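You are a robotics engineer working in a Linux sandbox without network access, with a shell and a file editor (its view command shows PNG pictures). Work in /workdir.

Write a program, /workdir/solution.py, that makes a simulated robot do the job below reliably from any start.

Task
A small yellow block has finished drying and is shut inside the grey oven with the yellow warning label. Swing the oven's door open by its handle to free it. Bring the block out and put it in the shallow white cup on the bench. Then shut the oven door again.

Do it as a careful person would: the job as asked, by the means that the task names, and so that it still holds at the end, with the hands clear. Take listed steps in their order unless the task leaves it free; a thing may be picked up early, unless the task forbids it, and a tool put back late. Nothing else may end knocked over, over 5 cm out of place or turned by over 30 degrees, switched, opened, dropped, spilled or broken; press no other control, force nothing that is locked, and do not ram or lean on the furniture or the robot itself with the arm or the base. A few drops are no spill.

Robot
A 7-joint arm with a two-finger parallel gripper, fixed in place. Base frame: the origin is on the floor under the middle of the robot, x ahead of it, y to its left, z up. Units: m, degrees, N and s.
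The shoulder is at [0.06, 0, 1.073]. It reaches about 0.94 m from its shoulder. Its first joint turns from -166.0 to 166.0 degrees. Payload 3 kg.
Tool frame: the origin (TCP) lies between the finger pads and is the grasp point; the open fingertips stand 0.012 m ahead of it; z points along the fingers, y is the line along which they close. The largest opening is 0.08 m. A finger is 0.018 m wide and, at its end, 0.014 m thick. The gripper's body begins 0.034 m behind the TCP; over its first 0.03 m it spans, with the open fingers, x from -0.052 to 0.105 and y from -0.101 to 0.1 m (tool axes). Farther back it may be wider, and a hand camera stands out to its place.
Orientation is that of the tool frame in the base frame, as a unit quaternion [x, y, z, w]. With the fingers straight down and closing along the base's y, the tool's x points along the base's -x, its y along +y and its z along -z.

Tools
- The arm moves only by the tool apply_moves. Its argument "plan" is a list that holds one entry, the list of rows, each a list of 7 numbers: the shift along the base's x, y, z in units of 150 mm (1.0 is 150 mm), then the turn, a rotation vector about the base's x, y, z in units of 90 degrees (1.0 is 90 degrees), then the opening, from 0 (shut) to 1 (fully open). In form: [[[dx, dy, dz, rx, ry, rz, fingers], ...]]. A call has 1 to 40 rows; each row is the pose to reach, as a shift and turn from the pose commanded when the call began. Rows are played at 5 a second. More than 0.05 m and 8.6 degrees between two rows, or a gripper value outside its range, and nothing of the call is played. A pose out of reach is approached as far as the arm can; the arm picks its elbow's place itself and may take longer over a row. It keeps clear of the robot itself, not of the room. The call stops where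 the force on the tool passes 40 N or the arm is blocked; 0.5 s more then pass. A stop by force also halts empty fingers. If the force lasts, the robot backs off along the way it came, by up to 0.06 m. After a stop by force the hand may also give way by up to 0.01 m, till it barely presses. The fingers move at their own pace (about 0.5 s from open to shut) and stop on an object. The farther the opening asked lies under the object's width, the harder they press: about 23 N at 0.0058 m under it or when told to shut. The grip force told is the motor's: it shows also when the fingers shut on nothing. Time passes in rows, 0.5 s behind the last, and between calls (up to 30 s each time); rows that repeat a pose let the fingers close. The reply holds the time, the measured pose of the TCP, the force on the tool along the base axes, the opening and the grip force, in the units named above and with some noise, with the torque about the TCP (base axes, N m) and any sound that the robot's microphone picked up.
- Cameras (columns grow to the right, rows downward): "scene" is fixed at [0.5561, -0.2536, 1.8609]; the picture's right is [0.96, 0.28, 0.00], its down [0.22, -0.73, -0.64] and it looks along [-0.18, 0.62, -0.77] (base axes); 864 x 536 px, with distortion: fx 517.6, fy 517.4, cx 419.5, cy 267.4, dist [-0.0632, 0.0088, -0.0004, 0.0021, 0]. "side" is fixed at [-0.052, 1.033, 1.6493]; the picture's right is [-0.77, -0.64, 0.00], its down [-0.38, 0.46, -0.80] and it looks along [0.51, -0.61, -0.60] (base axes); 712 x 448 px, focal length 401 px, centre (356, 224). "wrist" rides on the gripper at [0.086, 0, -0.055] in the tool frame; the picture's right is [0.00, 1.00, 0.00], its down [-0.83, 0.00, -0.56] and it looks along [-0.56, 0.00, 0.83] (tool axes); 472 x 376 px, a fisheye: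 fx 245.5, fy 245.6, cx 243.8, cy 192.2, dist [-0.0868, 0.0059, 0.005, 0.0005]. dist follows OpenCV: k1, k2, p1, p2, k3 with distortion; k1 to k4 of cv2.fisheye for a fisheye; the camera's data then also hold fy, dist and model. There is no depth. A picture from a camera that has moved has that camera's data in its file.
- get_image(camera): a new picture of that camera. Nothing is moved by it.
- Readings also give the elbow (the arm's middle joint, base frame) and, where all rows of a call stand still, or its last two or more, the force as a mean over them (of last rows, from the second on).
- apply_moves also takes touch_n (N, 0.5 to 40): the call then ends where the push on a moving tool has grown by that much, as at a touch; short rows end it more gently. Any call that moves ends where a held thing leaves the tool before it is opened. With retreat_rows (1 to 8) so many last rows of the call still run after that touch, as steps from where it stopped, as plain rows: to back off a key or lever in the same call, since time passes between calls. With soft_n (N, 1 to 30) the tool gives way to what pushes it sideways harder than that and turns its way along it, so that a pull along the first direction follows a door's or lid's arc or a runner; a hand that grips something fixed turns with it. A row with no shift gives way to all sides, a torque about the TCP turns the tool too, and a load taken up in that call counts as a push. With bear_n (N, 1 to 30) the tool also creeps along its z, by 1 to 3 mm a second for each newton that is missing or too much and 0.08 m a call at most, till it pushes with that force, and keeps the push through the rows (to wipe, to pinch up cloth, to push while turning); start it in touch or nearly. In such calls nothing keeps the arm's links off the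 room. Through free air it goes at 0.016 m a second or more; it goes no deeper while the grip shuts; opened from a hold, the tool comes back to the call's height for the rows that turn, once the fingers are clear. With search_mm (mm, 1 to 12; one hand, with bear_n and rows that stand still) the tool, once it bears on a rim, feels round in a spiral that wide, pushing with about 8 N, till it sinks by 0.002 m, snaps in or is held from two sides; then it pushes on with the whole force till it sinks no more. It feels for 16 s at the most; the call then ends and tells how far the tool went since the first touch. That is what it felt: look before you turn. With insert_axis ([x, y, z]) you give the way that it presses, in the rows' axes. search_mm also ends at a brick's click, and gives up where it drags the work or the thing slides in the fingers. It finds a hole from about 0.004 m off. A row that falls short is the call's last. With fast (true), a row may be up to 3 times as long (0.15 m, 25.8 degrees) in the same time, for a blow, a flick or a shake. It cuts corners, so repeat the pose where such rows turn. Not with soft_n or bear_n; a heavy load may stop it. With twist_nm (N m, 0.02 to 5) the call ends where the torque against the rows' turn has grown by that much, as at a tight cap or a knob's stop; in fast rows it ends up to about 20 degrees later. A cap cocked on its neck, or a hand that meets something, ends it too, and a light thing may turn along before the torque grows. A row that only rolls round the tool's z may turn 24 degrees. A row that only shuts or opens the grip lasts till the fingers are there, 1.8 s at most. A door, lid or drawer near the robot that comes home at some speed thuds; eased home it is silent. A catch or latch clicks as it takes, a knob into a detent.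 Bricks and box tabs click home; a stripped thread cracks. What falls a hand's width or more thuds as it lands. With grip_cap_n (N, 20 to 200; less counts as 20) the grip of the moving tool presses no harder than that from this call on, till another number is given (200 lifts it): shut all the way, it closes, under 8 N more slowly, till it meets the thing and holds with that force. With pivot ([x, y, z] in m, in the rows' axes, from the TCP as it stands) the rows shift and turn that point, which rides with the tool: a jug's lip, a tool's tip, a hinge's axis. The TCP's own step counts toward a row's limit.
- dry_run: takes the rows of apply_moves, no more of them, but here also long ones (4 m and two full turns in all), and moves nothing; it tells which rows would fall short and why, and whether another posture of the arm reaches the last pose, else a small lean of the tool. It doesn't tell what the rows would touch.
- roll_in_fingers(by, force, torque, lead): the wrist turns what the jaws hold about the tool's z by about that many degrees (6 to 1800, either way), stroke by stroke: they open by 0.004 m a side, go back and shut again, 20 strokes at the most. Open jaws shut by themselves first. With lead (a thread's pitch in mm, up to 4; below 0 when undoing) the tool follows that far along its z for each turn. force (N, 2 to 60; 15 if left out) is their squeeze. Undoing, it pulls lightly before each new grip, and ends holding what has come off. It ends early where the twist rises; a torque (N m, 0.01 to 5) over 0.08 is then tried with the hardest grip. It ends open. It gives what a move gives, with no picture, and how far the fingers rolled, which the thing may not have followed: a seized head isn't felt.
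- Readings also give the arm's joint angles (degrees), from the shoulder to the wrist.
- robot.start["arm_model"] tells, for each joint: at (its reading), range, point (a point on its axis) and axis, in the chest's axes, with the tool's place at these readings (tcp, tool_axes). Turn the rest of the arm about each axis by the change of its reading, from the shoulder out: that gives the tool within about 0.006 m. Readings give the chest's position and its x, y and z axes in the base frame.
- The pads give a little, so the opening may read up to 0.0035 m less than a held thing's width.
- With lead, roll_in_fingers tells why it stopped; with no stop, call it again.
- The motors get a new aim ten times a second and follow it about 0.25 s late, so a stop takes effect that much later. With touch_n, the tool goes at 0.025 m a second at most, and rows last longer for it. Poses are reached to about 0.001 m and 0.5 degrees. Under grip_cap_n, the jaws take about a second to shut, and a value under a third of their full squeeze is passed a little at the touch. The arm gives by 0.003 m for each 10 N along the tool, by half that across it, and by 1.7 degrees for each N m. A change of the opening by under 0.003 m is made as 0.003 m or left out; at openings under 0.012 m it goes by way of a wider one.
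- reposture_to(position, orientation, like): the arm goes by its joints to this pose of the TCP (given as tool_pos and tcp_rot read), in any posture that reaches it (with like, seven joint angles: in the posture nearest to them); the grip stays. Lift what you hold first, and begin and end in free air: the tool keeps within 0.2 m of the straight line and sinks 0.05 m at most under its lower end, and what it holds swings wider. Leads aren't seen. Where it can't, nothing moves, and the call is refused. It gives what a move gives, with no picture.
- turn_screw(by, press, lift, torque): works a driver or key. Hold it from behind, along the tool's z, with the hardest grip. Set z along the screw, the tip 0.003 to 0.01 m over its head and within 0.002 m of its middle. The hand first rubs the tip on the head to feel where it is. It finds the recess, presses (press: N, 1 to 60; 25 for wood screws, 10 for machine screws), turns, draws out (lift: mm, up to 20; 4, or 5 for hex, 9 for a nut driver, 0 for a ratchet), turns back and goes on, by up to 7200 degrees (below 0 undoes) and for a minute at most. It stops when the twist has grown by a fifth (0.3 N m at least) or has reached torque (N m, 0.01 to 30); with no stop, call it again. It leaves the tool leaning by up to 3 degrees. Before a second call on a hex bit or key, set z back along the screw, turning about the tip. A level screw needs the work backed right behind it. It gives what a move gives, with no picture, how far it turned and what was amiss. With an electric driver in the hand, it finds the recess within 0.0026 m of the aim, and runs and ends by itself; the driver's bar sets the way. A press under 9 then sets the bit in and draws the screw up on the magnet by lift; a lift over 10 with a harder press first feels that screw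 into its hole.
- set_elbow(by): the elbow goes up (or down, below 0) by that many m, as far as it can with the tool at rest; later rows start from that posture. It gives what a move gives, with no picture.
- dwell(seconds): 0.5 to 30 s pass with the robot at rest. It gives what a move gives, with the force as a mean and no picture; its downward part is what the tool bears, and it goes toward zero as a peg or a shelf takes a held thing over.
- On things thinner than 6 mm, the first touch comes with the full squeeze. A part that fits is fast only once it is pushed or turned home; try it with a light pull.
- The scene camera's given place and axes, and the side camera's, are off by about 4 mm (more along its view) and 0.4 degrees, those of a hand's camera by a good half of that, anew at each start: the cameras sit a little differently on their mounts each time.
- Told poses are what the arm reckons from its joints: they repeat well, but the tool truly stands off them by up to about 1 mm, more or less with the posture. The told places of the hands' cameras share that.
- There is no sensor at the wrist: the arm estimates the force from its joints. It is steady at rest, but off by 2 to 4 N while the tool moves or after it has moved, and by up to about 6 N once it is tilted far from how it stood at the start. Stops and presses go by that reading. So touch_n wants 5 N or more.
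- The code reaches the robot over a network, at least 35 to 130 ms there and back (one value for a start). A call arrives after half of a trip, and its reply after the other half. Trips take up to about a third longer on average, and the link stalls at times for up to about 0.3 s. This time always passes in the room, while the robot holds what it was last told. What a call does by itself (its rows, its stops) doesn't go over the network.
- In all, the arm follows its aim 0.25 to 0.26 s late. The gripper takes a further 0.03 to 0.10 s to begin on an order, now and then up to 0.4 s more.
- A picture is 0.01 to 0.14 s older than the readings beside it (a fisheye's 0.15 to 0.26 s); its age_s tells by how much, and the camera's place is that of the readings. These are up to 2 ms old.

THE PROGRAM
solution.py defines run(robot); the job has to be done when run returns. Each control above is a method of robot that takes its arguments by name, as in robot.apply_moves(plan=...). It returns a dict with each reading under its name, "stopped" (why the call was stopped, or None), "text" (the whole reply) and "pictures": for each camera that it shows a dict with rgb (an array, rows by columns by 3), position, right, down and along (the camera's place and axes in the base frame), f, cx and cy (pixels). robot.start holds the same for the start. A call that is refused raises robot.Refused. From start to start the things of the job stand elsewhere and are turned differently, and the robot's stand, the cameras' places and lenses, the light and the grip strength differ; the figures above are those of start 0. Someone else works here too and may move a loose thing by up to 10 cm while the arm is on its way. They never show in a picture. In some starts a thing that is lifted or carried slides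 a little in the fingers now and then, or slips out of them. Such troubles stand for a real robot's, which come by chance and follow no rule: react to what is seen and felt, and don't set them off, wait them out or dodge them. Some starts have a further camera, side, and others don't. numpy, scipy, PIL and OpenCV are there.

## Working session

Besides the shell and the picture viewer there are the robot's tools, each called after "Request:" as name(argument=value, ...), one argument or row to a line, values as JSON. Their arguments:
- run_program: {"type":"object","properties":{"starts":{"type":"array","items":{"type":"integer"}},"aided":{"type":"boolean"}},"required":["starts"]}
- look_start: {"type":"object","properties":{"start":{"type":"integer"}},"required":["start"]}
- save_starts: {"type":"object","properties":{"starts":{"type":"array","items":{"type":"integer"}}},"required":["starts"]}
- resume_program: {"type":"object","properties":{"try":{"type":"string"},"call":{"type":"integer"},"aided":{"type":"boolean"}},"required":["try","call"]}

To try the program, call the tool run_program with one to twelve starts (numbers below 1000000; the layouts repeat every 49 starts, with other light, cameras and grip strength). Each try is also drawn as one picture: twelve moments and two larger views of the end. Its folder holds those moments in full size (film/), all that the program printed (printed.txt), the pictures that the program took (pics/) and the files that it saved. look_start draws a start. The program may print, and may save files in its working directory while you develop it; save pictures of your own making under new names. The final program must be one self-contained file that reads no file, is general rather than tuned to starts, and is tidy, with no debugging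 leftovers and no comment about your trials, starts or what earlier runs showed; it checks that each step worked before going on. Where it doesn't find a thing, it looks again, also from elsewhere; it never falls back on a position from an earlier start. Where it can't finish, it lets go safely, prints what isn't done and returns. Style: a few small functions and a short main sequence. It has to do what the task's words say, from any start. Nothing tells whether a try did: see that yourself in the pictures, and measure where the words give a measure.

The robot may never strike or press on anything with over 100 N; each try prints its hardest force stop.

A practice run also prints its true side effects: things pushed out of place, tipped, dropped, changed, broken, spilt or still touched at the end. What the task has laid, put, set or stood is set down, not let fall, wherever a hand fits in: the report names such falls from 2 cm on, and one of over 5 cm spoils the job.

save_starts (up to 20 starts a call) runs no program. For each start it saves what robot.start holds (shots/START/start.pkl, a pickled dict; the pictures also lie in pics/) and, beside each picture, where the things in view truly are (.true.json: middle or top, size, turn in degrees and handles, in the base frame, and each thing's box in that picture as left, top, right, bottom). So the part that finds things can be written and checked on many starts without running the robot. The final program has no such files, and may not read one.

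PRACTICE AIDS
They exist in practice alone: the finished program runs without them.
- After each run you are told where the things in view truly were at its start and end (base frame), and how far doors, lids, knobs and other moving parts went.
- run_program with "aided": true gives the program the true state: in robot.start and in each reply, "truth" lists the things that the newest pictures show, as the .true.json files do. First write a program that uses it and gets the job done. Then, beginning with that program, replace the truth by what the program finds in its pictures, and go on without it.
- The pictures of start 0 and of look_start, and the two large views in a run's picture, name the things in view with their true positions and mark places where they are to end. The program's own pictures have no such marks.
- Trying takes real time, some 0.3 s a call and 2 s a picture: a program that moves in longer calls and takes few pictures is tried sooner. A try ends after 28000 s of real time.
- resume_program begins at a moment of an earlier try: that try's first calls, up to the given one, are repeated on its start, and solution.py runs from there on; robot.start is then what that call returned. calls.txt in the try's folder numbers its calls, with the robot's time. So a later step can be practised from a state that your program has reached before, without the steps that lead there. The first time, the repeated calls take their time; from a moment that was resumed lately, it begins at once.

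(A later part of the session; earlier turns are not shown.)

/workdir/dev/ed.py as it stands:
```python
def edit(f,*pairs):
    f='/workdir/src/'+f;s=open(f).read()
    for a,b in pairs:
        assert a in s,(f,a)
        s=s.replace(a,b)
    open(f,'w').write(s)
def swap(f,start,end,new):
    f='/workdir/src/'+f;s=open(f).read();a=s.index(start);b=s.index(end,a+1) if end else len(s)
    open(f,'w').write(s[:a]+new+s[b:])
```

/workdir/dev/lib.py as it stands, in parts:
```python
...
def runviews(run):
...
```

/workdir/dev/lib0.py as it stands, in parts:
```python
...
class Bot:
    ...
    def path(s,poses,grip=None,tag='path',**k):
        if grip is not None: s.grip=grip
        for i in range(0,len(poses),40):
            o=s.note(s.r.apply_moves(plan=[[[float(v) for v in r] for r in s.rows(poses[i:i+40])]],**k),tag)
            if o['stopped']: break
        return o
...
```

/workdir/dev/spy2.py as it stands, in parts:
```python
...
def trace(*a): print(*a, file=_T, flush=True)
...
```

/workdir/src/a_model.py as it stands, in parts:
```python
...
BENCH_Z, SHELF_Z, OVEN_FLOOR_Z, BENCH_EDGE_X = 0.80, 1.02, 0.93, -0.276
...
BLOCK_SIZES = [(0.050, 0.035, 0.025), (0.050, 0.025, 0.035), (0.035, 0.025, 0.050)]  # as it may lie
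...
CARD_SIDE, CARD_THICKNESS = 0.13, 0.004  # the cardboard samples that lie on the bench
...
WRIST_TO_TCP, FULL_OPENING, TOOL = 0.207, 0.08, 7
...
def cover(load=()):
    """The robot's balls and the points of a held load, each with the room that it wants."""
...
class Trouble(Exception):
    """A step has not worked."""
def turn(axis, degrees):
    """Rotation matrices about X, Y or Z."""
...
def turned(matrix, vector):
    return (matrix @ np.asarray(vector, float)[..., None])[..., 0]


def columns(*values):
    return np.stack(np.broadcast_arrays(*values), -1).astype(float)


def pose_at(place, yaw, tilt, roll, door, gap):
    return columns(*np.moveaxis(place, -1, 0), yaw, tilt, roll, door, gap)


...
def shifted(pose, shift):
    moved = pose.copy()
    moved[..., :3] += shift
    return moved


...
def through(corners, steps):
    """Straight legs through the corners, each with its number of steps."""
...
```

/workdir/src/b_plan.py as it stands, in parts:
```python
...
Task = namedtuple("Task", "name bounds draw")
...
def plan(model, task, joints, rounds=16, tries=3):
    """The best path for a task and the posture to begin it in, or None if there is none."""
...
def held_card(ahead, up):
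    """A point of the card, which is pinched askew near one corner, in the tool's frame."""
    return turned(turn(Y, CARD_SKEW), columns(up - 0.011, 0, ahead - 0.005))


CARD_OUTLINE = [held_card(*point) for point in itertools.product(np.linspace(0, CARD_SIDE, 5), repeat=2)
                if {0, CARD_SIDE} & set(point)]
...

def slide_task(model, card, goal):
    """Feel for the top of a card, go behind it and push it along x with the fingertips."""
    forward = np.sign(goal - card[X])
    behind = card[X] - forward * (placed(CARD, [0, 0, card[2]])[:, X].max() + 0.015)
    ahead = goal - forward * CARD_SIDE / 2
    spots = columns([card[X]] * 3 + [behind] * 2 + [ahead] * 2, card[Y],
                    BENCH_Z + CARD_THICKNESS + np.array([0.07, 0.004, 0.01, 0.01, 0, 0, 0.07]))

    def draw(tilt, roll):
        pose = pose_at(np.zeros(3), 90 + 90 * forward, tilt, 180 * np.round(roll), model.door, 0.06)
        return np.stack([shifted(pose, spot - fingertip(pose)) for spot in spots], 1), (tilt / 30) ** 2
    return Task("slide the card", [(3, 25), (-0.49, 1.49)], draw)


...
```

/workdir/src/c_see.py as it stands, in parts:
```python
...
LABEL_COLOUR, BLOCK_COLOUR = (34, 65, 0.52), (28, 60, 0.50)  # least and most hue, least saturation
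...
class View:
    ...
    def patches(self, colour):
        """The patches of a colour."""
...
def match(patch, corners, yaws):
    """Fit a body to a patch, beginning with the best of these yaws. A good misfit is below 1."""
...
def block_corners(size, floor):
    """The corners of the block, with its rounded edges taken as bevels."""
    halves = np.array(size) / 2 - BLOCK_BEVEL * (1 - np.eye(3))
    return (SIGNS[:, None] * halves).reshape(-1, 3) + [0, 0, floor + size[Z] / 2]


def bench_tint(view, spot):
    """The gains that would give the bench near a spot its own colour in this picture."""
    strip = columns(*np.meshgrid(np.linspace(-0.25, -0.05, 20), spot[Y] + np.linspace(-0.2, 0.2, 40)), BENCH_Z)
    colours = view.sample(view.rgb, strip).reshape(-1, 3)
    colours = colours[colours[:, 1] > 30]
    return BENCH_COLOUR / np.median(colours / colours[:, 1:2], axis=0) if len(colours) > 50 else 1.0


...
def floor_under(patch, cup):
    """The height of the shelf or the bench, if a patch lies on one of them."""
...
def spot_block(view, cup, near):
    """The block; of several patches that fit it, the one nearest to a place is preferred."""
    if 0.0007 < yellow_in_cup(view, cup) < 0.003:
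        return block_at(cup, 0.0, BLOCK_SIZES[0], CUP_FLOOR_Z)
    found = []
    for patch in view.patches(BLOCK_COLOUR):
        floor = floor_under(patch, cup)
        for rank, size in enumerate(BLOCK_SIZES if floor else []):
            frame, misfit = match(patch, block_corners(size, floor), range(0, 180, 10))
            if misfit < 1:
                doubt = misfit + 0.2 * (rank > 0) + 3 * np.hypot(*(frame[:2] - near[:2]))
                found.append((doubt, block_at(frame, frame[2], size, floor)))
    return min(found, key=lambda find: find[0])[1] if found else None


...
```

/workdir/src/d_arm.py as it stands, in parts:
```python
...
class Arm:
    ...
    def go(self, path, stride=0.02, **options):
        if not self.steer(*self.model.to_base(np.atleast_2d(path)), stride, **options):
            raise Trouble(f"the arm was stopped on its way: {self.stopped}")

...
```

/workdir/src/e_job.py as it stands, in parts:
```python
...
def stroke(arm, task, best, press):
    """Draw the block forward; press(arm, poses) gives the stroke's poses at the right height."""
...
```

```bash
cd /workdir; cat src/d_arm.py; cat src/e_job.py
```

```text
# ---------------------------------------------------------------- moving

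class Arm:
    """The robot, driven by poses in the oven's frame."""

    def __init__(self, robot):
        self.robot = robot
        self.model = Model(np.add(robot.start["chest position"], SHOULDER))
        self.cameras = list(robot.start["pictures"])
        self.tint = 1.0
        self.gap, self.held = FULL_OPENING, None
        self.note(robot.start)

    def note(self, reply):
        self.joints = np.array(reply["joint angles"], float)
        self.width, self.stopped = reply["gripper_width"], reply.get("stopped")
        self.force = reply["ft_force"] @ turn(Z, self.model.oven[2])
        self.aim = np.array(reply["tool_pos"]), Rotation.from_quat(reply["tcp_rot"])
        self.place = self.model.from_base(self.aim[0])

    def play(self, aims, bearing=False, **options):
        """Play one row for each aim. A hand that bears on something stands off its aim a little."""
        place, axes = self.aim
        rows = [[*(p - place) / 0.15, *(a * axes.inv()).as_rotvec(degrees=True) / 90,
                 self.gap / FULL_OPENING] for p, a in aims]
        self.note(self.robot.apply_moves(plan=[np.array(rows).tolist()], **options))
        if bearing and not self.stopped:
            self.aim = aims[-1]

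    def steer(self, places, all_axes, stride, **options):
        """Go through places and axes of the base frame in straight legs; tell whether it ended there."""
        aims = [self.aim]
        for place, axes in zip(places, all_axes):
            last_place, last_axes = aims[-1]
            swing = (Rotation.from_matrix(axes) * last_axes.inv()).as_rotvec()
            count = int(max(np.linalg.norm(place - last_place) / stride, np.linalg.norm(swing) / 0.1)) + 1
            aims += [(last_place + share * (place - last_place), Rotation.from_rotvec(share * swing) * last_axes)
                     for share in np.arange(1, count + 1) / count]
        for first in range(1, len(aims), 40):
            self.play(aims[first:first + 40], **options)
            if self.stopped:
                return False
        return True

    def go(self, path, stride=0.02, **options):
        if not self.steer(*self.model.to_base(np.atleast_2d(path)), stride, **options):
            raise Trouble(f"the arm was stopped on its way: {self.stopped}")

    def nudge(self, shift, stride=0.01, **options):
        place, axes = self.aim
        return self.steer([place + turn(Z, self.model.oven[2]) @ shift], [axes.as_matrix()], stride, **options)

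    def feel(self, shift, force=6):
        """Move gently by a shift till something is touched; tell whether it was."""
        return not self.nudge(shift, 0.002, touch_n=force)

    def back_off(self, distance):
        self.nudge(-distance * self.aim[1].as_matrix()[:, Z] @ turn(Z, self.model.oven[2]))

    def set_gap(self, gap, **options):
        self.gap = gap
        self.play([self.aim] * 3, **options)

    def hold(self, held):
        self.held, self.model.block, self.model.balls = held, None, cover(held.corners)

    def loaded(self):
        return self.held is not None and self.width > 0.015

    def release(self, gap):
        if gap != self.gap:
            self.set_gap(gap)
        self.held, self.model.balls = None, cover()

    def step_to(self, posture):
        """Go to a posture close by: by the joints or, if that is refused, in a straight line."""
        places, axes = self.model.frames(posture)
        place, axes = placed(places[TOOL], self.model.oven), turn(Z, self.model.oven[2]) @ axes[TOOL]
        try:
            self.note(self.robot.reposture_to(position=place.tolist(), like=posture.tolist(),
                                              orientation=Rotation.from_matrix(axes).as_quat().tolist()))
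        except self.robot.Refused:
            self.steer([place], [axes], 0.025)
        if self.stopped:
            raise Trouble(f"the arm was stopped on its way: {self.stopped}")

    def transfer(self, joints):
        """Go to a posture through free air, in short steps; plan anew if the elbow strays."""
        for leeway in (15, 15, 20, np.inf):
            corners = plan_transfer(self.model, self.joints, joints, max(self.gap, self.width))
            steps = [int(np.abs(b - a).max() / 35) + 1 for a, b in zip(corners, corners[1:])]
            for posture in through(corners, steps)[1:-1]:
                self.step_to(posture)
                if np.abs(self.joints - posture).max() > leeway:
                    break
            else:
                break
        self.step_to(joints)

    def begin(self, task, best=None):
        """Bring the arm to the beginning of a task's path, and return that path."""
        for _ in range(3):
            best = best or plan(self.model, task, self.joints)
            if best is None:
                raise Trouble(f"there is no clear way to {task.name}")
            if self.gap > 0 and best.path[0, GAP] != self.gap:
                self.set_gap(best.path[0, GAP])
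            self.transfer(best.joints)
            if self.model.can_follow(self.joints, best.path):
                return best.path
            best = None
        raise Trouble(f"the arm does not take a posture to {task.name}")

    def view(self, camera="wrist"):
        picture = self.robot.get_image(camera=camera)["pictures"][camera]
        return View(picture, self.model.oven, self.tint if camera == "wrist" else 1.0)

    def look(self, target, distances, headings, slopes):
        """A view of a target from the wrist, if there is a place to take it from."""
        task = look_task(self.model, np.asarray(target), distances, headings, slopes)
        best = plan(self.model, task, self.joints, rounds=10, tries=2)
        if best:
            self.begin(task, best)
        return self.view()


# ---------------------------------------------------------------- finding things

LOOKOUT_POSTURE = np.array([0, -40, 0, 115, 0, 80, -45])  # drawn in, with the camera facing outward
BENCH_SPOTS = [(-0.1, 0.5), (-0.15, 0.15), (0.05, 0.53), (-0.17, 0.85), (-0.17, -0.25)]
CARD_SPOT = np.array([-0.19, -0.32, BENCH_Z])


def look_down(arm, place, distance):
    return arm.look([*place[:2], BENCH_Z + 0.02], (distance, distance + 0.2), (-90, 90), (55, 90))


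def look_into_oven(arm, place, distance):
    return arm.look([*place[:2], SHELF_Z + 0.015], (distance, distance + 0.3), (-35, 35), (15, 65))


def look_at_label(arm, heading):
    """The door's angle and the label's patch, seen from one side; None if it is not seen."""
    door = arm.model.door
    return spot_door(arm.look(placed(LABEL_MIDDLE, [0, 0, door]), (0.24, 0.4),
                              (door + heading - 20, door + heading + 20), (20, 55)))


def find_oven(arm):
    model = arm.model
    frame = spot_oven([View(picture, model.oven) for picture in arm.robot.start["pictures"].values()])
    for bearing in (0, 45, 90, -45, -90):
        if frame is None:
            arm.transfer(LOOKOUT_POSTURE + bearing * np.eye(7)[0])
            frame = spot_oven([arm.view(camera) for camera in arm.cameras])
    if frame is None:
        raise Trouble("the oven's label is nowhere to be seen")
    model.oven, model.bench_boxes, model.door_boxes = frame, BENCH, DOOR
    sightings = filter(None, (look_at_label(arm, heading) for heading in (-32, 32, 0, -20, 20)))
    patches = [patch for _, patch in itertools.islice(sightings, 2)]
    better, misfit = fit(patches, LABEL, np.zeros(3)) if patches else (None, np.inf)
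    if misfit > 1:
        raise Trouble("the oven's label cannot be made out from close by")
    model.oven = np.r_[placed(np.r_[better[:2], 0], frame)[:2], frame[2] + better[2]]


def find_door(arm):
    """Take the door's angle from its label, unless that agrees with where the hand left it open."""
    for heading in (-25, 0, 25):
        sighting = look_at_label(arm, heading)
        if sighting:
            if sighting[0] < 10 or abs(sighting[0] - arm.model.door) > 4:
                arm.model.door = max(sighting[0], 0.0)
            return
    raise Trouble("the door's label cannot be seen")


def find_cup(arm):
    for spot in BENCH_SPOTS:
        view = look_down(arm, spot, 0.36)
        cup = spot_cup(view, spot, 0.4)
        if cup is not None:
            arm.model.cup, arm.tint = cup, arm.tint * bench_tint(view, spot)
            return
    raise Trouble("the cup is nowhere to be seen")


def find_block(arm):
    """Look closely where the block was last; failing that, search the oven and the bench for it."""
    model = arm.model
    searches = [(look_into_oven, (0.14, y), 0.3) for y in (0.21, 0.3)] + [(look_down, s, 0.36) for s in BENCH_SPOTS]
    for look, place, distance in [(None, None, None)] + searches:
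        if look:
            model.block = spot_block(look(arm, place, distance), model.cup, place)
        if model.block is None:
            continue
        if model.block.floor == SHELF_Z:
            view = look_into_oven(arm, model.block.middle, 0.16)
        else:
            view = look_down(arm, model.block.middle, 0.22)
            cup = spot_cup(view, model.cup, 0.12)
            model.cup = model.cup if cup is None else cup
        model.block = spot_block(view, model.cup, model.block.middle)
        if model.block:
            return model.block
    raise Trouble("the block is nowhere to be seen")


def find_card(arm, near):
    for distance in (0.26, 0.32, 0.4):
        card = spot_card(look_down(arm, near, distance), near)
        if card is not None:
            return card
    raise Trouble("no cardboard sample is to be seen")


# ---------------------------------------------------------------- the door

def pull_handle(arm, ends):
    """Swing the door by its handle. The hand yields along the door to what it feels."""
    model = arm.model
    path = arm.begin(door_task(model.door, ends))
    try:
        arm.go(path[1])
        arm.go(path[2], touch_n=12)
        arm.set_gap(0, bearing=True)
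        give = 0.0
        for poses in np.split(path[3:19], 8):
            if abs(arm.width - HANDLE_WIDTH) > 0.004:
                raise Trouble("the handle is not in the fingers")
            give += 0.0001 * arm.force @ turn(Z, model.door)[:, Y]
            arm.go(shifted(poses, give * turn(Z, poses[:, DOOR_ANGLE])[..., Y]), 0.012, bearing=True)
            model.door = poses[-1, DOOR_ANGLE]
        if model.door < 10:
            arm.feel([0.02, 0, 0], 8)
            model.door = 0.0
    finally:
        arm.set_gap(path[0, GAP])
        arm.back_off(0.07)


def swing_door(arm, ends, good):
    """Swing the door to an angle within ends, till it is seen to stand within the good range."""
    for _ in range(4):
        try:
            pull_handle(arm, ends)
        except Trouble as trouble:
            print("Trouble with the door:", trouble)
        find_door(arm)
        if good[0] <= arm.model.door <= good[1]:
            return
    raise Trouble(f"the door stays at {arm.model.door:.0f} degrees")


def open_door(arm):
    swing_door(arm, (80, 105), (75, 115))


def shut_door(arm):
    swing_door(arm, (1.5, 1.5), (0, 1.5))


# ---------------------------------------------------------------- drawing the block within reach

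def stroke(arm, task, best, press):
    """Draw the block forward; press(arm, poses) gives the stroke's poses at the right height."""
    path = arm.begin(task, best)
    try:
        arm.go(path[1:7], 0.012, touch_n=15)
        arm.go(press(arm, path[7:]), 0.008, bearing=True)
        arm.model.block = arm.model.block._replace(middle=arm.model.block.middle + path[-1, :3] - path[7, :3])
    finally:
        arm.nudge([0, 0, path[0, Z] - arm.place[Z]])
        arm.go(path[0])


def press_with_finger(arm, poses):
    arm.feel([0, 0, -0.012], 5)
    poses = shifted(poses, [0, 0, min(arm.place[Z] - poses[0, Z], 0.001) - 0.0025])
    arm.go(poses[0], bearing=True)
    return poses


def press_with_card(_, poses):
    """The card turns in the fingers before any force is felt, so the hand sinks as it goes."""
    return shifted(poses, columns(0, 0, -0.003 - 0.04 * (poses[0, X] - poses[:, X])))


def slide_card(arm, card, goal):
    """Push a card across the bench till its middle is at the x of goal, and tell how it lies then."""
    for _ in range(4):
        if abs(card[X] - goal) < 0.008:
            return card
        path = arm.begin(slide_task(arm.model, card, goal))
        try:
            arm.go(path[1])
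            arm.feel([0, 0, -0.008], 5)
            sunk = shifted(path[4:6], [0, 0, arm.place[Z] - path[1, Z] + 0.0015])
            arm.go(np.r_[path[2:4], sunk], 0.008)
        finally:
            arm.nudge([0, 0, 0.07])
        card = find_card(arm, np.array([goal, card[Y]]))
    raise Trouble("the cardboard sample does not slide")


def rake_with_card(arm, card, task):
    """Take a card from the bench's edge, draw the block forward with it and lay it down again."""
    path = arm.begin(pinch_task(arm.model, card))
    arm.go(path[1:3], touch_n=12)
    arm.set_gap(0)
    try:
        if arm.width < CARD_THICKNESS / 2:
            raise Trouble("the cardboard sample is not in the fingers")
        arm.model.balls = cover(CARD_OUTLINE)
        arm.go(path[3], 0.01)
        lifted = arm.joints
        try:
            stroke(arm, task, None, press_with_card)
        finally:
            arm.transfer(lifted)
            arm.go(shifted(path[[3, 2]], [0.004, 0, 0.0005]), 0.005)
    finally:
        arm.release(path[0, GAP])
        arm.back_off(0.06)


def rake(arm, block):
    """Reach a block beyond the fingers with a cardboard sample, which is then put back."""
    model = arm.model
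    task = stroke_task(model, block, card_tip, (55, 76), (CARD_THICKNESS, CARD_THICKNESS))
    home = find_card(arm, CARD_SPOT)
    try:
        rake_with_card(arm, slide_card(arm, home, BENCH_EDGE_X + 0.027), task)
    finally:
        slide_card(arm, find_card(arm, home), home[X])


# ---------------------------------------------------------------- the block

def take_block(arm, block, task, best):
    path = arm.begin(task, best)
    grip, way_out = path[4].copy(), path[:1]
    try:
        arm.go(path[1:3], touch_n=12)
        if not shows_block(arm.view(), block):
            raise Trouble("the block is not where it was")
        way_out = path[7:]
        arm.go(path[3:5], touch_n=12)
        arm.set_gap(0)
        if not -0.005 < arm.width - block_width(block, grip[YAW]) < 0.008:
            arm.set_gap(grip[GAP])
            raise Trouble("the block is not squarely in the fingers")
        corners = block.middle + SIGNS * block.size / 2 @ turn(Z, block.yaw).T
        grip[GAP] = arm.width + 0.009
        arm.hold(Held(grip, (corners - grip[:3]) @ tool_axes(grip), block.size))
        arm.go(path[5], 0.005)
    finally:
        arm.go(way_out, 0.012)


def hover_over_cup(arm):
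    """The path that lowers the held block into the cup, with the arm at its top; None if there is none."""
    model = arm.model
    for _ in range(4):
        task = put_task(model, arm.held, [(value, value) for value in model.cup[:2]], CUP_FLOOR_Z)
        best = plan(model, task, arm.joints, tries=2)
        if best is None:
            return None
        path, thought = arm.begin(task, best), model.cup
        cup = spot_cup(arm.view(), thought, 0.13)
        if cup is None:
            find_cup(arm)
            continue
        model.cup = cup
        if np.linalg.norm(cup - thought) < 0.02 and model.can_follow(arm.joints, shifted(path, cup - thought)):
            return shifted(path, cup - thought)
    return None


def lower_block(arm, path, floor):
    """Lower the held block till it stands, and let go; tell whether it got down to that floor."""
    try:
        if arm.steer(*arm.model.to_base(path[:-1]), 0.01, touch_n=10):
            for _ in range(2):
                if arm.place[Z] > path[-1, Z]:
                    arm.feel([0, 0, path[-1, Z] - 0.007 - arm.place[Z]])
        if arm.place[Z] < path[-1, Z] + (0.012 if floor == CUP_FLOOR_Z else 0.025) or not arm.loaded():
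            arm.model.block = block_at(arm.place, 0.0, arm.held.size, floor)
            arm.release(path[0, GAP])
    finally:
        arm.nudge([0, 0, path[0, Z] - arm.place[Z]])
    return arm.held is None


def put_block(arm):
    """Set the block down in the cup or, if the grip does not suit that, on the bench for a new grip."""
    path = hover_over_cup(arm) if arm.held.grip[TILT] < 35 else None
    if path is None or not lower_block(arm, path, CUP_FLOOR_Z):
        path = arm.begin(put_task(arm.model, arm.held, [(-0.2, -0.07), (0.1, 0.6)], BENCH_Z))
        if not lower_block(arm, path, BENCH_Z):
            raise Trouble("something is in the block's way")


def fetch_block(arm, block, strokes):
    """Take the block, or else draw it nearer: with a finger where that reaches, or with a card."""
    model = arm.model
    task = pick_task(model, block)
    best = plan(model, task, arm.joints, tries=2) if block.middle[X] < 0.13 or block.floor != SHELF_Z else None
    if best:
        return take_block(arm, block, task, best)
    if block.floor != SHELF_Z:
        raise Trouble("the block lies out of reach")
    task = stroke_task(model, block, fingertip, (35, 75), (0.001, FULL_OPENING))
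    vain = sum(np.linalg.norm(block.middle - earlier) < 0.012 for earlier in strokes)
    best = plan(model, task, arm.joints, rounds=24, tries=2) if vain < 2 else None
    strokes.append(block.middle)
    return stroke(arm, task, best, press_with_finger) if best else rake(arm, block)


def move_block(arm):
    """Do the next thing that the block's place calls for, till it is seen lying in the cup."""
    strokes, troubles = [], 0
    for _ in range(24):
        try:
            if arm.loaded():
                put_block(arm)
                continue
            if arm.held:
                print("The block has slipped from the fingers.")
                arm.model.block = block_at(arm.place, 0.0, arm.held.size, BENCH_Z)
            arm.release(FULL_OPENING)
            block = find_block(arm)
            if block.floor == CUP_FLOOR_Z:
                return
            fetch_block(arm, block, strokes)
        except Trouble as trouble:
            print("Trouble with the block:", trouble)
            troubles += 1
            if troubles > 8:
                break
    raise Trouble("the block has not been seen in the cup")


# ---------------------------------------------------------------- the job

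def let_go(arm):
    """Set down a block that is still in the fingers."""
    try:
        if arm.loaded():
            put_block(arm)
    except (Trouble, arm.robot.Refused) as trouble:
        print("The block is still in the fingers:", trouble)


def run(robot):
    arm = Arm(robot)
    steps = [("find the oven", find_oven), ("find the cup", find_cup), ("open the door", open_door),
             ("put the block into the cup", move_block), ("shut the door", shut_door)]
    for number, (_, step) in enumerate(steps):
        try:
            step(arm)
        except (Trouble, robot.Refused) as trouble:
            let_go(arm)
            print(f"Not done: {', '.join(name for name, _ in steps[number:])} ({trouble}).")
            return
    print("The block lies in the cup and the oven is shut.")
```

```bash
cd /workdir; cat dev/ed.py; cat dev/c16.py; cat dev/spy2.py; cat dev/sm.sh; cat dev/lib.py
```

```text
def edit(f,*pairs):
    f='/workdir/src/'+f;s=open(f).read()
    for a,b in pairs:
        assert a in s,(f,a)
        s=s.replace(a,b)
    open(f,'w').write(s)
def swap(f,start,end,new):
    f='/workdir/src/'+f;s=open(f).read();a=s.index(start);b=s.index(end,a+1) if end else len(s)
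    open(f,'w').write(s[:a]+new+s[b:])
from lib import *
B=pickle.load(open('blocks.pkl','rb'))
part=int(sys.argv[1])
for s in (29,1,11,12,37,32,5,19,25,24,13)[part::2]:
    s0=s if s in B else s+49
    d=load(s)[0];m=Model(np.array([.06,0,1.073]));m.oven=oven(s);m.bench_boxes,m.door_boxes=BENCH,DOOR;m.door=100.
    b=Block(np.array(B[s0][0]),B[s0][1],np.array(BLOCK_SIZES[0]),SHELF_Z);m.block=b;q=np.array(d['joint angles'])
    f=plan(m,stroke_task(m,b,fingertip,(35,75),(0.001,FULL_OPENING)),q,rounds=24,tries=2)
    m.balls=cover(CARD_OUTLINE)
    c=plan(m,stroke_task(m,b,card_tip,(55,76),(CARD_THICKNESS,)*2),q)
    print(s,b.middle[:2],'finger',f and (round(f.cost,1),f.numbers),'card',c and (round(c.cost,1),c.numbers),flush=True)

# ---- practice only
import pickle, time, traceback, sys
np.set_printoptions(precision=3, suppress=True, linewidth=200)
_T = open('trace.txt', 'w')
def trace(*a): print(*a, file=_T, flush=True)
class Spy:
    def __init__(s, r):
        s.r = r; s.start = r.start; s.Refused = r.Refused; s.log = []; s.keep('start', {}, r.start); s.fmax = 0
    def keep(s, name, k, o):
        o = dict(o)
        if o.get('pictures'): o['pictures'] = {c: {a: b for a, b in p.items() if a != 'rgb'} for c, p in o['pictures'].items()}
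        s.log.append((name, k, o, time.process_time()))
    def __getattr__(s, name):
        def f(**k):
            try: o = getattr(s.r, name)(**k)
            except s.Refused as e:
                trace('  REFUSED', len(s.log), name, str(e)[:200]); s.log.append((name, k, {'refused': str(e)}, time.process_time())); raise
            s.keep(name, k, o)
            if 'ft_force' in o: s.fmax = max(s.fmax, np.linalg.norm(o['ft_force']))
            if o.get('stopped'): trace('  STOP', len(s.log) - 1, name, k.get('touch_n'), o['stopped'][:110], o['ft_force'], o['gripper_width'])
            return o
        return f
def _wrap(name, show):
    g = globals(); f = g[name]
    def w(*a, **k):
        t = time.process_time()
        try: r = f(*a, **k)
        except Trouble as e: trace(len(SPY.log) - 1, name, 'TROUBLE', e); raise
        trace(len(SPY.log) - 1, name, show(r, a), '%.1fs' % (time.process_time() - t)); return r
    g[name] = w
def _f(a):
    f = SPY.fmax; SPY.fmax = 0; return 'Fmax %.0f' % f
_wrap('plan', lambda r, a: (a[1].name, r and (round(r.cost, 1), r.numbers.round(3).tolist(), r.joints.round().astype(int).tolist())))
_wrap('spot_block', lambda r, a: r and (r.middle, round(r.yaw), r.size))
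_wrap('spot_cup', lambda r, a: r)
_wrap('spot_card', lambda r, a: r)
_wrap('spot_door', lambda r, a: r and (round(r[0], 1), fit([r[1]], LABEL, [0, 0, r[0]]), 'believed %.1f' % ARM.model.door))
_wrap('find_oven', lambda r, a: a[0].model.oven)
for _n in ('pull_handle', 'stroke', 'take_block', 'put_block', 'slide_card', 'rake_with_card'): _wrap(_n, lambda r, a: (_f(a), a[0].width))
_run, _Arm = run, Arm
class Arm(_Arm):
    def __init__(s, r):
        global ARM
        ARM = s; super().__init__(r)
def run(robot):
    global SPY
    SPY = Spy(robot)
    try: globals().get('experiment', _run)(SPY)
    finally:
        pickle.dump(SPY.log, open('log.pkl', 'wb')); trace('cpu %.0f' % time.process_time(), 'calls', len(SPY.log))
#!/bin/bash
for d in /workdir/runs/$1_*; do echo "== $(basename $d): $(grep -c ' stroke ' $d/trace.txt) strokes, $(grep -c 'rake_with_card' $d/trace.txt) rakes, $(grep -c ' take_block ' $d/trace.txt) takes, $(grep -c REFUSED $d/trace.txt) refused, Fmax $(grep -o 'Fmax [0-9]*' $d/trace.txt | cut -d' ' -f2 | sort -n | tail -1), $(tail -1 $d/trace.txt), door $(grep spot_door $d/trace.txt | tail -1 | sed 's/np.float64//g; s/array//g' | cut -d' ' -f3-14 | cut -c1-50)"; cut -c1-170 $d/printed.txt | grep -v "^The block lies in the cup"; done
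import sys,time,pickle
from geo import load,frame
exec(''.join(open('/workdir/src/'+f).read() for f in ('a_model.py','b_plan.py','c_see.py')))
np.set_printoptions(precision=3,suppress=True,linewidth=180)
def oven(s):
    o,R,a=frame(load(s)[1]['drying oven door']);return np.array([o[0],o[1],np.degrees(a)])
import glob,re,json
def runviews(run):
    from ov import rd
    t=open(f'/workdir/runs/{run}/trace.txt').read()
    ov=np.array(re.search(r'find_oven \[(.*?)\]',t).group(1).split(),float)
    L=pickle.load(open(f'/workdir/runs/{run}/log.pkl','rb'))
    ids=[i for i,l in enumerate(L) if l[0]=='get_image']
    fs=[f for f in sorted(glob.glob(f'/workdir/runs/{run}/pics/*.png'),key=lambda f:int(f.split('/')[-1].split('_')[0])) if '/000_' not in f]
    return ov,{i:(f,(lambda f=f:View(rd(f),ov))) for i,f in zip(ids,fs)}
```

```bash
cd /workdir/dev; cat > /tmp/e.py <<'EOF'
from ed import *
swap('b_plan.py','CARD_OUTLINE = ','def slide_task','''# The card's lowest 5 mm are left out of its outline, since they are meant to touch.
CARD_OUTLINE = [held_card(ahead, max(up, 0.005))
                for ahead, up in itertools.product(np.linspace(0, CARD_SIDE, 5), repeat=2)
                if {ahead, up} & {0, CARD_SIDE}]


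def stroke_task(model, block, tip, tilts, gaps, dip):
    """Bring a tip over the block, lower it onto the block and draw it toward the oven's mouth.

    On the way in, the tip dips at the mouth: there the shelf sets a drooping card straight.
    """
    way = np.array([0.065, np.clip(block.middle[Y], 0.17, 0.25), block.middle[Z]]) - block.middle
    way[X] = min(way[X], 0)

    def draw(yaw, tilt, roll, gap, along, across, share):
        roll = 180 + roll + np.copysign(5, roll)  # a corner takes the block along; a level edge slips
        pose = pose_at(np.zeros(3), yaw, tilt, roll, model.door, gap)
        offset = turned(turn(Z, block.yaw), columns(along, across, 0) * block.size + [0, 0, block.size[Z] / 2])
        press = shifted(pose, block.middle + offset - tip(pose))
        end = shifted(press, share[:, None] * way)
        over_press, over_end = shifted(press, [0, 0, 0.006]), shifted(end, [0, 0, 0.006])
        mouth = shifted(over_end, columns(0.045 - over_end[:, X] - tip(pose)[:, X], 0, 0))
        corners = [shifted(mouth, [-0.075, 0, 0]), mouth, shifted(mouth, [0, 0, -dip]), mouth,
                   over_end, over_press, press, end]
        dislike = (3 * (1 - share) + (np.minimum(offset[:, X] - 0.003, 0) / 0.009) ** 2
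                   + (along / 0.35) ** 2 + (across / 0.3) ** 2)
        return through(corners, [2, 1, 1, 2, 3, 1, 3]), dislike
    bounds = [(-45, 45), tilts, (-25, 25), gaps, (-0.3, 0.3), (-0.25, 0.25), (0.3, 1)]
    return Task("draw the block forward", bounds, draw)


''')
edit('e_job.py',
('''        arm.go(path[1:7], 0.012, touch_n=15)
        arm.go(press(arm, path[7:]), 0.008, bearing=True)
        arm.model.block = arm.model.block._replace(middle=arm.model.block.middle + path[-1, :3] - path[7, :3])
''','''        arm.go(path[1:-4], 0.012, touch_n=15)
        arm.go(press(arm, path[-4:]), 0.008, bearing=True)
        arm.model.block = arm.model.block._replace(middle=arm.model.block.middle + path[-1, :3] - path[-4, :3])
'''),
('columns(0, 0, -0.003 - 0.04 *','columns(0, 0, -0.004 - 0.04 *'),
('def rake_with_card(arm, card, task):','def rake_with_card(arm, card, task, best):'),
('            stroke(arm, task, None, press_with_card)','            stroke(arm, task, plan(arm.model, task, lifted) or best, press_with_card)'),
('''    task = stroke_task(model, block, card_tip, (55, 76), (CARD_THICKNESS, CARD_THICKNESS))
''','''    task = stroke_task(model, block, card_tip, (55, 76), (CARD_THICKNESS,) * 2, block.size[Z] + 0.007)
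    model.balls = cover(CARD_OUTLINE)
    best = plan(model, task, arm.joints)
    model.balls = cover()
    if best is None:
        raise Trouble("the block lies out of reach")
'''),
('BENCH_EDGE_X + 0.027), task)','BENCH_EDGE_X + 0.027), task, best)'),
('(35, 75), (0.001, FULL_OPENING))','(35, 75), (0.001, FULL_OPENING), 0)'))
edit('c_see.py',('''            if misfit < 1:
                doubt''','''            if misfit < (2.5 if floor == SHELF_Z else 1):  # the oven's shade frays the outline
                doubt'''))
EOF
python /tmp/e.py 2>&1 || PYTHONPATH=. python /tmp/e.py
sed -i 's/(0.001,FULL_OPENING))/(0.001,FULL_OPENING),0)/; s/(CARD_THICKNESS,)\*2)/(CARD_THICKNESS,)*2,0.032)/' c16.py
(OMP_NUM_THREADS=1 python c16.py 0 > /tmp/a0.txt 2>&1 &  OMP_NUM_THREADS=1 python c16.py 1 > /tmp/a1.txt 2>&1; wait); cat /tmp/a0.txt /tmp/a1.txt | sed 's/np.float64//g; s/array//g'
```

```text
Traceback (most recent call last):
  File "/tmp/e.py", line 1, in <module>
    from ed import *
ModuleNotFoundError: No module named 'ed'
29 [0.202 0.078] finger None card ((1.3), ([-30.551,  72.465,  11.508,   0.004,   0.028,  -0.037,   1.   ]))
11 [0.145 0.361] finger None card ((1.3), ([31.525, 75.046, -0.071,  0.004,  0.01 ,  0.041,  1.   ]))
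37 [0.231 0.244] finger None card ((2.9), ([ -8.398,  72.539, -10.885,   0.004,   0.025,  -0.019,   0.693]))
5 [0.247 0.14 ] finger None card ((4.8), ([-10.793,  71.507, -17.543,   0.004,  -0.058,  -0.072,   0.501]))
25 [0.246 0.335] finger None card ((9.3), ([23.162, 74.151, -0.024,  0.004, -0.274, -0.092,  0.403]))
13 [0.191 0.307] finger ((3.8), ([44.671, 72.337,  2.122,  0.08 , -0.106,  0.002,  0.713])) card ((1.4), ([ 29.432,  72.172, -17.331,   0.004,   0.008,  -0.044,   1.   ]))
1 [0.189 0.061] finger None card ((1.3), ([-29.638,  72.743,  -7.743,   0.004,  -0.004,   0.048,   1.   ]))
12 [0.255 0.274] finger None card ((3.0), ([ -2.266,  72.016, -15.039,   0.004,   0.041,  -0.021,   0.68 ]))
32 [0.264 0.322] finger None card ((4.2), ([27.374, 72.97 , -1.806,  0.004, -0.02 , -0.027,  0.47 ]))
19 [0.254 0.158] finger None card ((5.6), ([ -8.791,  72.142, -13.883,   0.004,  -0.119,  -0.036,   0.477]))
24 [0.168 0.335] finger ((3.9), ([-4.857, 69.642, -0.032,  0.08 , -0.128, -0.176,  0.855])) card ((1.2), ([29.617, 74.215,  2.689,  0.004,  0.042, -0.012,  1.   ]))
```

```bash
cd /workdir/dev; cat c14.py; ls ../runs | grep -E "^02[4-8]"; cat ../runs/025_*61*/trace.txt | cut -c1-160 | grep -E "spot_block|TROUBLE" 
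```

```text
from lib import *
R=pickle.load(open('survey.pkl','rb'))
src=open('/workdir/src/c_see.py').read()
for k in ('0','0.28','0.35'):
    exec(src.replace('0.28 * cv2',k+' * cv2'))
    E=[];L=[]
    for s in R:
        ov=oven(s);g=bench_tint(View(R[s][1][2][1],ov),np.array([0,.4,0]))
        v=View(R[s][1][5][1],ov,g);b=R[s][1][5][2]['glue block'];c=(np.array(b['centre'])-np.r_[ov[:2],0])@turn(Z,ov[2])
        p=max(v.patches(BLOCK_COLOUR),key=lambda p:p.sight@unit(c-v.eye))
        f,m=match(p,block_corners(BLOCK_SIZES[0],SHELF_Z),range(0,180,10));E.append([*(f[:2]-c[:2])*1000,(f[2]-b['yaw']+ov[2]+90)%180-90,m])
    E=np.array(E);print(k,E.mean(0),E.std(0),np.abs(E).max(0),(abs(E[:,2])>20).sum())
    for run,ids in (('021_start2',(103,)),('021_start37',(226,246)),('021_start6',(191,))):
        ov,V=runviews(run)
        for i in ids:
            v=V[i][1]();v.rgb*=bench_tint(v,np.array([0,0.45,0])).astype(np.float32)
            print('   ',[np.round([match(p,block_corners(z,CUP_FLOOR_Z),range(0,180,10))[1] for z in BLOCK_SIZES],2) for p in v.patches(BLOCK_COLOUR) if p.sight@v.axes[2]>.9])
for run,pairs in (('021_start2',((57,64),(80,86))),('021_start37',((148,155),(203,209))),('021_start6',((92,97),(113,119),(140,146),(168,174)))):
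    ov,V=runviews(run)
    for i,j in pairs:
        v=V[i][1]();cup=np.array([5,5,.845]);b=spot_block(v,cup,v.eye+.2*v.axes[2]);w=V[j][1]()
        corners = placed(block_corners(b.size, b.floor), [*b.middle[:2], b.yaw])
        print(run,j,min(np.abs(p.overhang(corners)).max() for p in w.patches(BLOCK_COLOUR))/w.focal[0]*np.linalg.norm(b.middle-w.eye)*1000)
024_start60
024_start73
024_start74
024_start78
024_start81
024_start88
025_start103
025_start109
025_start61
025_start62
025_start68
025_start83
025_start89
025_start99
026_start89
027_start83
028_start99
40 spot_block None 0.1s
44 spot_block None 0.1s
48 spot_block (array([0.253, 0.273, 1.032]), 138, array([0.05 , 0.035, 0.025])) 0.1s
52 spot_block None 0.1s
56 spot_block None 0.0s
60 spot_block None 0.0s
64 spot_block None 0.0s
70 spot_block None 0.1s
75 spot_block (array([0.252, 0.276, 1.032]), 169, array([0.05 , 0.035, 0.025])) 0.1s
81 spot_block (array([0.256, 0.275, 1.032]), 164, array([0.05 , 0.035, 0.025])) 0.1s
172 spot_block (array([0.129, 0.258, 1.032]), 172, array([0.05 , 0.035, 0.025])) 0.1s
197 spot_block (array([-0.138,  0.384,  0.812]), 168, array([0.05 , 0.035, 0.025])) 0.1s
220 spot_block (array([-0.181,  0.57 ,  0.817]), 0, array([0.05 , 0.035, 0.025])) 0.0s
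```

```bash
cd /workdir/dev; cat > c23.py <<'EOF'
from lib import *
import glob
# misfits for each way of lying, of shelf patches in real runs
for run in sorted(p.split('/')[-1] for p in glob.glob('/workdir/runs/02[45]_*')):
    try: ov,V=runviews(run)
    except Exception as e: print(run,e); continue
    t=open(f'/workdir/runs/{run}/trace.txt').read()
    ids=[int(l.split()[0]) for l in t.splitlines() if ' spot_block' in l]
    c=[int(l.split()[0]) for l in t.splitlines() if ' spot_cup [' in l][0]
    g=bench_tint(V[c][1](),np.array([0,.5,0])).astype(np.float32)
    for i in ids[:12]:
        v=V[i][1]();v.rgb*=g
        out=[]
        for p in v.patches(BLOCK_COLOUR):
            if floor_under(p,np.array([5,5,.845]))==SHELF_Z:
                r=[match(p,block_corners(z,SHELF_Z),range(0,180,10)) for z in BLOCK_SIZES]
                out.append((round(p.radius),r[0][0].round(3).tolist(),[round(float(x[1]),2) for x in r]))
        if out: print(run,i,out)
EOF
python c23.py
```

```text
024_start60 38 [(23, [0.145, 0.362, 92.144], [0.2, 0.51, 2.11])]
024_start60 42 [(41, [0.147, 0.361, 89.908], [0.25, 0.46, 2.56])]
024_start60 58 [(42, [0.149, 0.361, 89.839], [0.23, 0.39, 2.57])]
024_start60 127 [(45, [0.063, 0.252, 86.62], [0.11, 0.35, 2.43])]
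024_start73 39 [(19, [0.169, 0.339, 24.617], [0.25, 1.3, 0.48])]
024_start73 43 [(31, [0.168, 0.338, 24.792], [0.22, 1.11, 1.89])]
024_start73 56 [(44, [0.084, 0.265, 23.742], [0.11, 1.2, 1.74])]
024_start74 38 [(16, [0.248, 0.338, 8.511], [0.33, 0.92, 1.51])]
024_start74 46 [(30, [0.245, 0.338, 10.299], [0.5, 1.54, 1.3])]
024_start74 136 [(42, [0.168, 0.303, 10.213], [0.12, 1.64, 1.41])]
024_start74 217 [(44, [0.066, 0.249, 10.499], [0.11, 1.33, 1.43])]
024_start78 39 [(19, [0.203, 0.072, 74.928], [0.16, 0.36, 2.14])]
024_start78 43 [(32, [0.2, 0.073, 73.093], [0.17, 0.3, 2.51])]
024_start78 130 [(43, [0.067, 0.165, 72.349], [0.14, 0.4, 2.42])]
024_start81 39 [(16, [0.262, 0.324, 30.162], [0.88, 0.99, 1.45])]
024_start81 44 [(21, [0.255, 0.32, 43.269], [0.88, 1.0, 2.8])]
024_start81 126 [(42, [0.162, 0.284, 25.345], [0.17, 1.28, 1.46])]
024_start81 139 [(45, [0.064, 0.249, 25.932], [0.1, 1.12, 1.74])]
024_start88 39 [(31, [0.053, 0.119, 106.716], [0.15, 0.68, 2.23])]
024_start88 44 [(33, [0.115, 0.138, 100.894], [0.12, 0.74, 3.2])]
024_start88 60 [(46, [0.066, 0.17, 100.639], [0.11, 0.59, 2.02])]
025_start103 39 [(18, [0.256, 0.141, 143.921], [0.3, 0.79, 1.17])]
025_start103 43 [(26, [0.259, 0.142, 142.922], [0.23, 0.81, 2.21])]
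025_start103 132 [(24, [0.294, 0.136, 147.808], [0.28, 0.87, 2.33])]
025_start103 197 [(22, [0.29, 0.138, 150.445], [0.28, 0.84, 2.21])]
025_start103 260 [(23, [0.285, 0.139, 152.344], [0.34, 0.91, 1.74])]
025_start103 323 [(23, [0.291, 0.139, 149.844], [0.36, 0.92, 2.26])]
025_start103 387 [(21, [0.289, 0.14, 149.65], [0.33, 0.92, 1.93])]
025_start103 449 [(22, [0.286, 0.139, 149.588], [0.26, 0.88, 2.13])]
025_start103 512 [(22, [0.291, 0.139, 148.978], [0.23, 0.8, 2.24])]
025_start103 576 [(21, [0.285, 0.139, 148.162], [0.29, 0.88, 2.17])]
025_start103 638 [(23, [0.293, 0.139, 148.425], [0.34, 0.9, 2.35])]
025_start109 38 [(24, [0.144, 0.363, 91.622], [0.21, 0.49, 2.1])]
025_start109 42 [(31, [0.145, 0.362, 90.328], [0.18, 0.38, 2.53])]
025_start109 119 [(45, [0.065, 0.251, 90.773], [0.09, 0.33, 2.43])]
025_start61 40 [(17, [0.251, 0.273, 151.008], [1.55, 1.37, 2.35])]
025_start61 44 [(16, [0.254, 0.275, 157.351], [1.2, 1.01, 1.96])]
025_start61 48 [(11, [0.253, 0.273, 138.273], [0.51, 0.64, 1.95])]
025_start61 52 [(22, [0.256, 0.275, 166.115], [1.25, 1.28, 2.42])]
025_start61 75 [(17, [0.252, 0.276, 169.424], [0.47, 0.73, 2.07])]
025_start61 81 [(22, [0.256, 0.275, 164.44], [0.94, 1.15, 2.29])]
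025_start61 172 [(38, [0.129, 0.258, 172.309], [0.16, 1.57, 0.67])]
025_start62 40 [(21, [0.196, 0.307, 80.648], [0.2, 0.46, 2.08])]
025_start62 44 [(26, [0.197, 0.306, 79.955], [0.14, 0.33, 2.41])]
025_start62 60 [(41, [0.118, 0.274, 80.081], [0.12, 0.31, 2.39])]
025_start62 75 [(45, [0.066, 0.253, 80.466], [0.1, 0.36, 2.31])]
025_start68 39 [(16, [0.246, 0.162, 167.748], [0.28, 1.14, 0.73])]
025_start68 43 [(24, [0.246, 0.162, 162.483], [0.33, 1.14, 1.48])]
025_start68 127 [(32, [0.159, 0.166, 168.444], [0.15, 1.68, 0.96])]
025_start68 140 [(41, [0.066, 0.171, 168.217], [0.13, 1.66, 1.47])]
025_start83 44 [(20, [0.237, 0.192, 30.828], [0.34, 0.75, 2.25])]
025_start83 48 [(20, [0.242, 0.191, 31.764], [0.33, 0.86, 2.5])]
025_start83 67 [(48, [0.05, 0.19, 31.546], [0.14, 0.88, 1.5])]
025_start83 82 [(42, [0.061, 0.193, 32.322], [0.17, 0.99, inf])]
025_start83 98 [(46, [0.051, 0.189, 31.646], [0.12, 1.24, 1.82])]
025_start83 110 [(42, [0.061, 0.193, 32.197], [0.17, 0.95, inf])]
025_start83 126 [(46, [0.051, 0.188, 31.471], [0.13, 1.25, 1.74])]
025_start83 139 [(41, [0.061, 0.193, 31.955], [0.2, 0.95, inf])]
025_start83 159 [(47, [0.052, 0.19, 32.333], [0.13, 1.29, 1.37])]
025_start83 173 [(61, [0.057, 0.185, 3.053], [0.46, inf, inf])]
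025_start83 188 [(45, [0.053, 0.203, 33.373], [0.18, 0.98, inf])]
025_start89 38 [(23, [0.142, 0.284, 60.397], [0.19, 0.84, 2.61])]
025_start89 44 [(41, [0.134, 0.283, 61.086], [0.14, 0.73, 2.37])]
025_start89 59 [(45, [0.064, 0.251, 61.235], [0.15, 0.79, 2.18])]
025_start89 73 [(44, [0.07, 0.25, 61.825], [0.15, 0.79, inf])]
025_start89 85 [(46, [0.064, 0.251, 61.635], [0.15, 0.77, 1.88])]
025_start89 95 [(45, [0.065, 0.251, 61.47], [0.16, 0.72, 2.18])]
025_start89 105 [(45, [0.064, 0.252, 61.096], [0.16, 0.74, 2.21])]
025_start89 117 [(45, [0.065, 0.252, 61.6], [0.14, 0.71, 2.2])]
025_start89 131 [(44, [0.073, 0.25, 61.416], [0.13, 0.85, inf])]
025_start89 140 [(47, [0.065, 0.252, 61.816], [0.12, 0.69, 1.99])]
025_start89 149 [(45, [0.064, 0.252, 61.607], [0.17, 0.7, 2.15])]
025_start99 38 [(19, [0.193, 0.057, 95.678], [0.18, 0.7, 2.23])]
025_start99 42 [(29, [0.194, 0.057, 95.398], [0.12, 0.65, 3.02])]
025_start99 128 [(23, [0.219, 0.049, 86.01], [0.2, 0.81, 2.92])]
025_start99 209 [(22, [0.244, 0.048, 83.047], [0.21, 0.77, 2.72])]
025_start99 277 [(23, [0.266, 0.052, 69.796], [0.28, 0.63, 2.84])]
025_start99 296 [(23, [0.271, 0.053, 70.231], [0.27, 0.61, 2.84])]
025_start99 318 [(23, [0.27, 0.051, 71.005], [0.3, 0.66, 2.82])]
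025_start99 339 [(23, [0.269, 0.051, 70.684], [0.29, 0.64, 2.87])]
025_start99 358 [(22, [0.268, 0.052, 70.858], [0.26, 0.57, 2.71])]
025_start99 380 [(21, [0.271, 0.053, 69.647], [0.31, 0.59, 2.73])]
025_start99 401 [(22, [0.271, 0.051, 69.64], [0.28, 0.56, 2.78])]
025_start99 424 [(21, [0.267, 0.053, 71.531], [0.29, 0.56, 2.42])]
```

```bash
cd /workdir/dev; cat > /tmp/e.py <<'EOF'
from ed import *
edit('c_see.py',('doubt = misfit + 0.2 * (rank > 0) + 3','doubt = (misfit + 0.2) * (1.6 if rank else 1) + 3'))
EOF
PYTHONPATH=. python /tmp/e.py; cd ..; cat src/*.py dev/spy2.py > solution.py; python -c "import solution"; rm -f trace.txt
```

```text
(no output)
```

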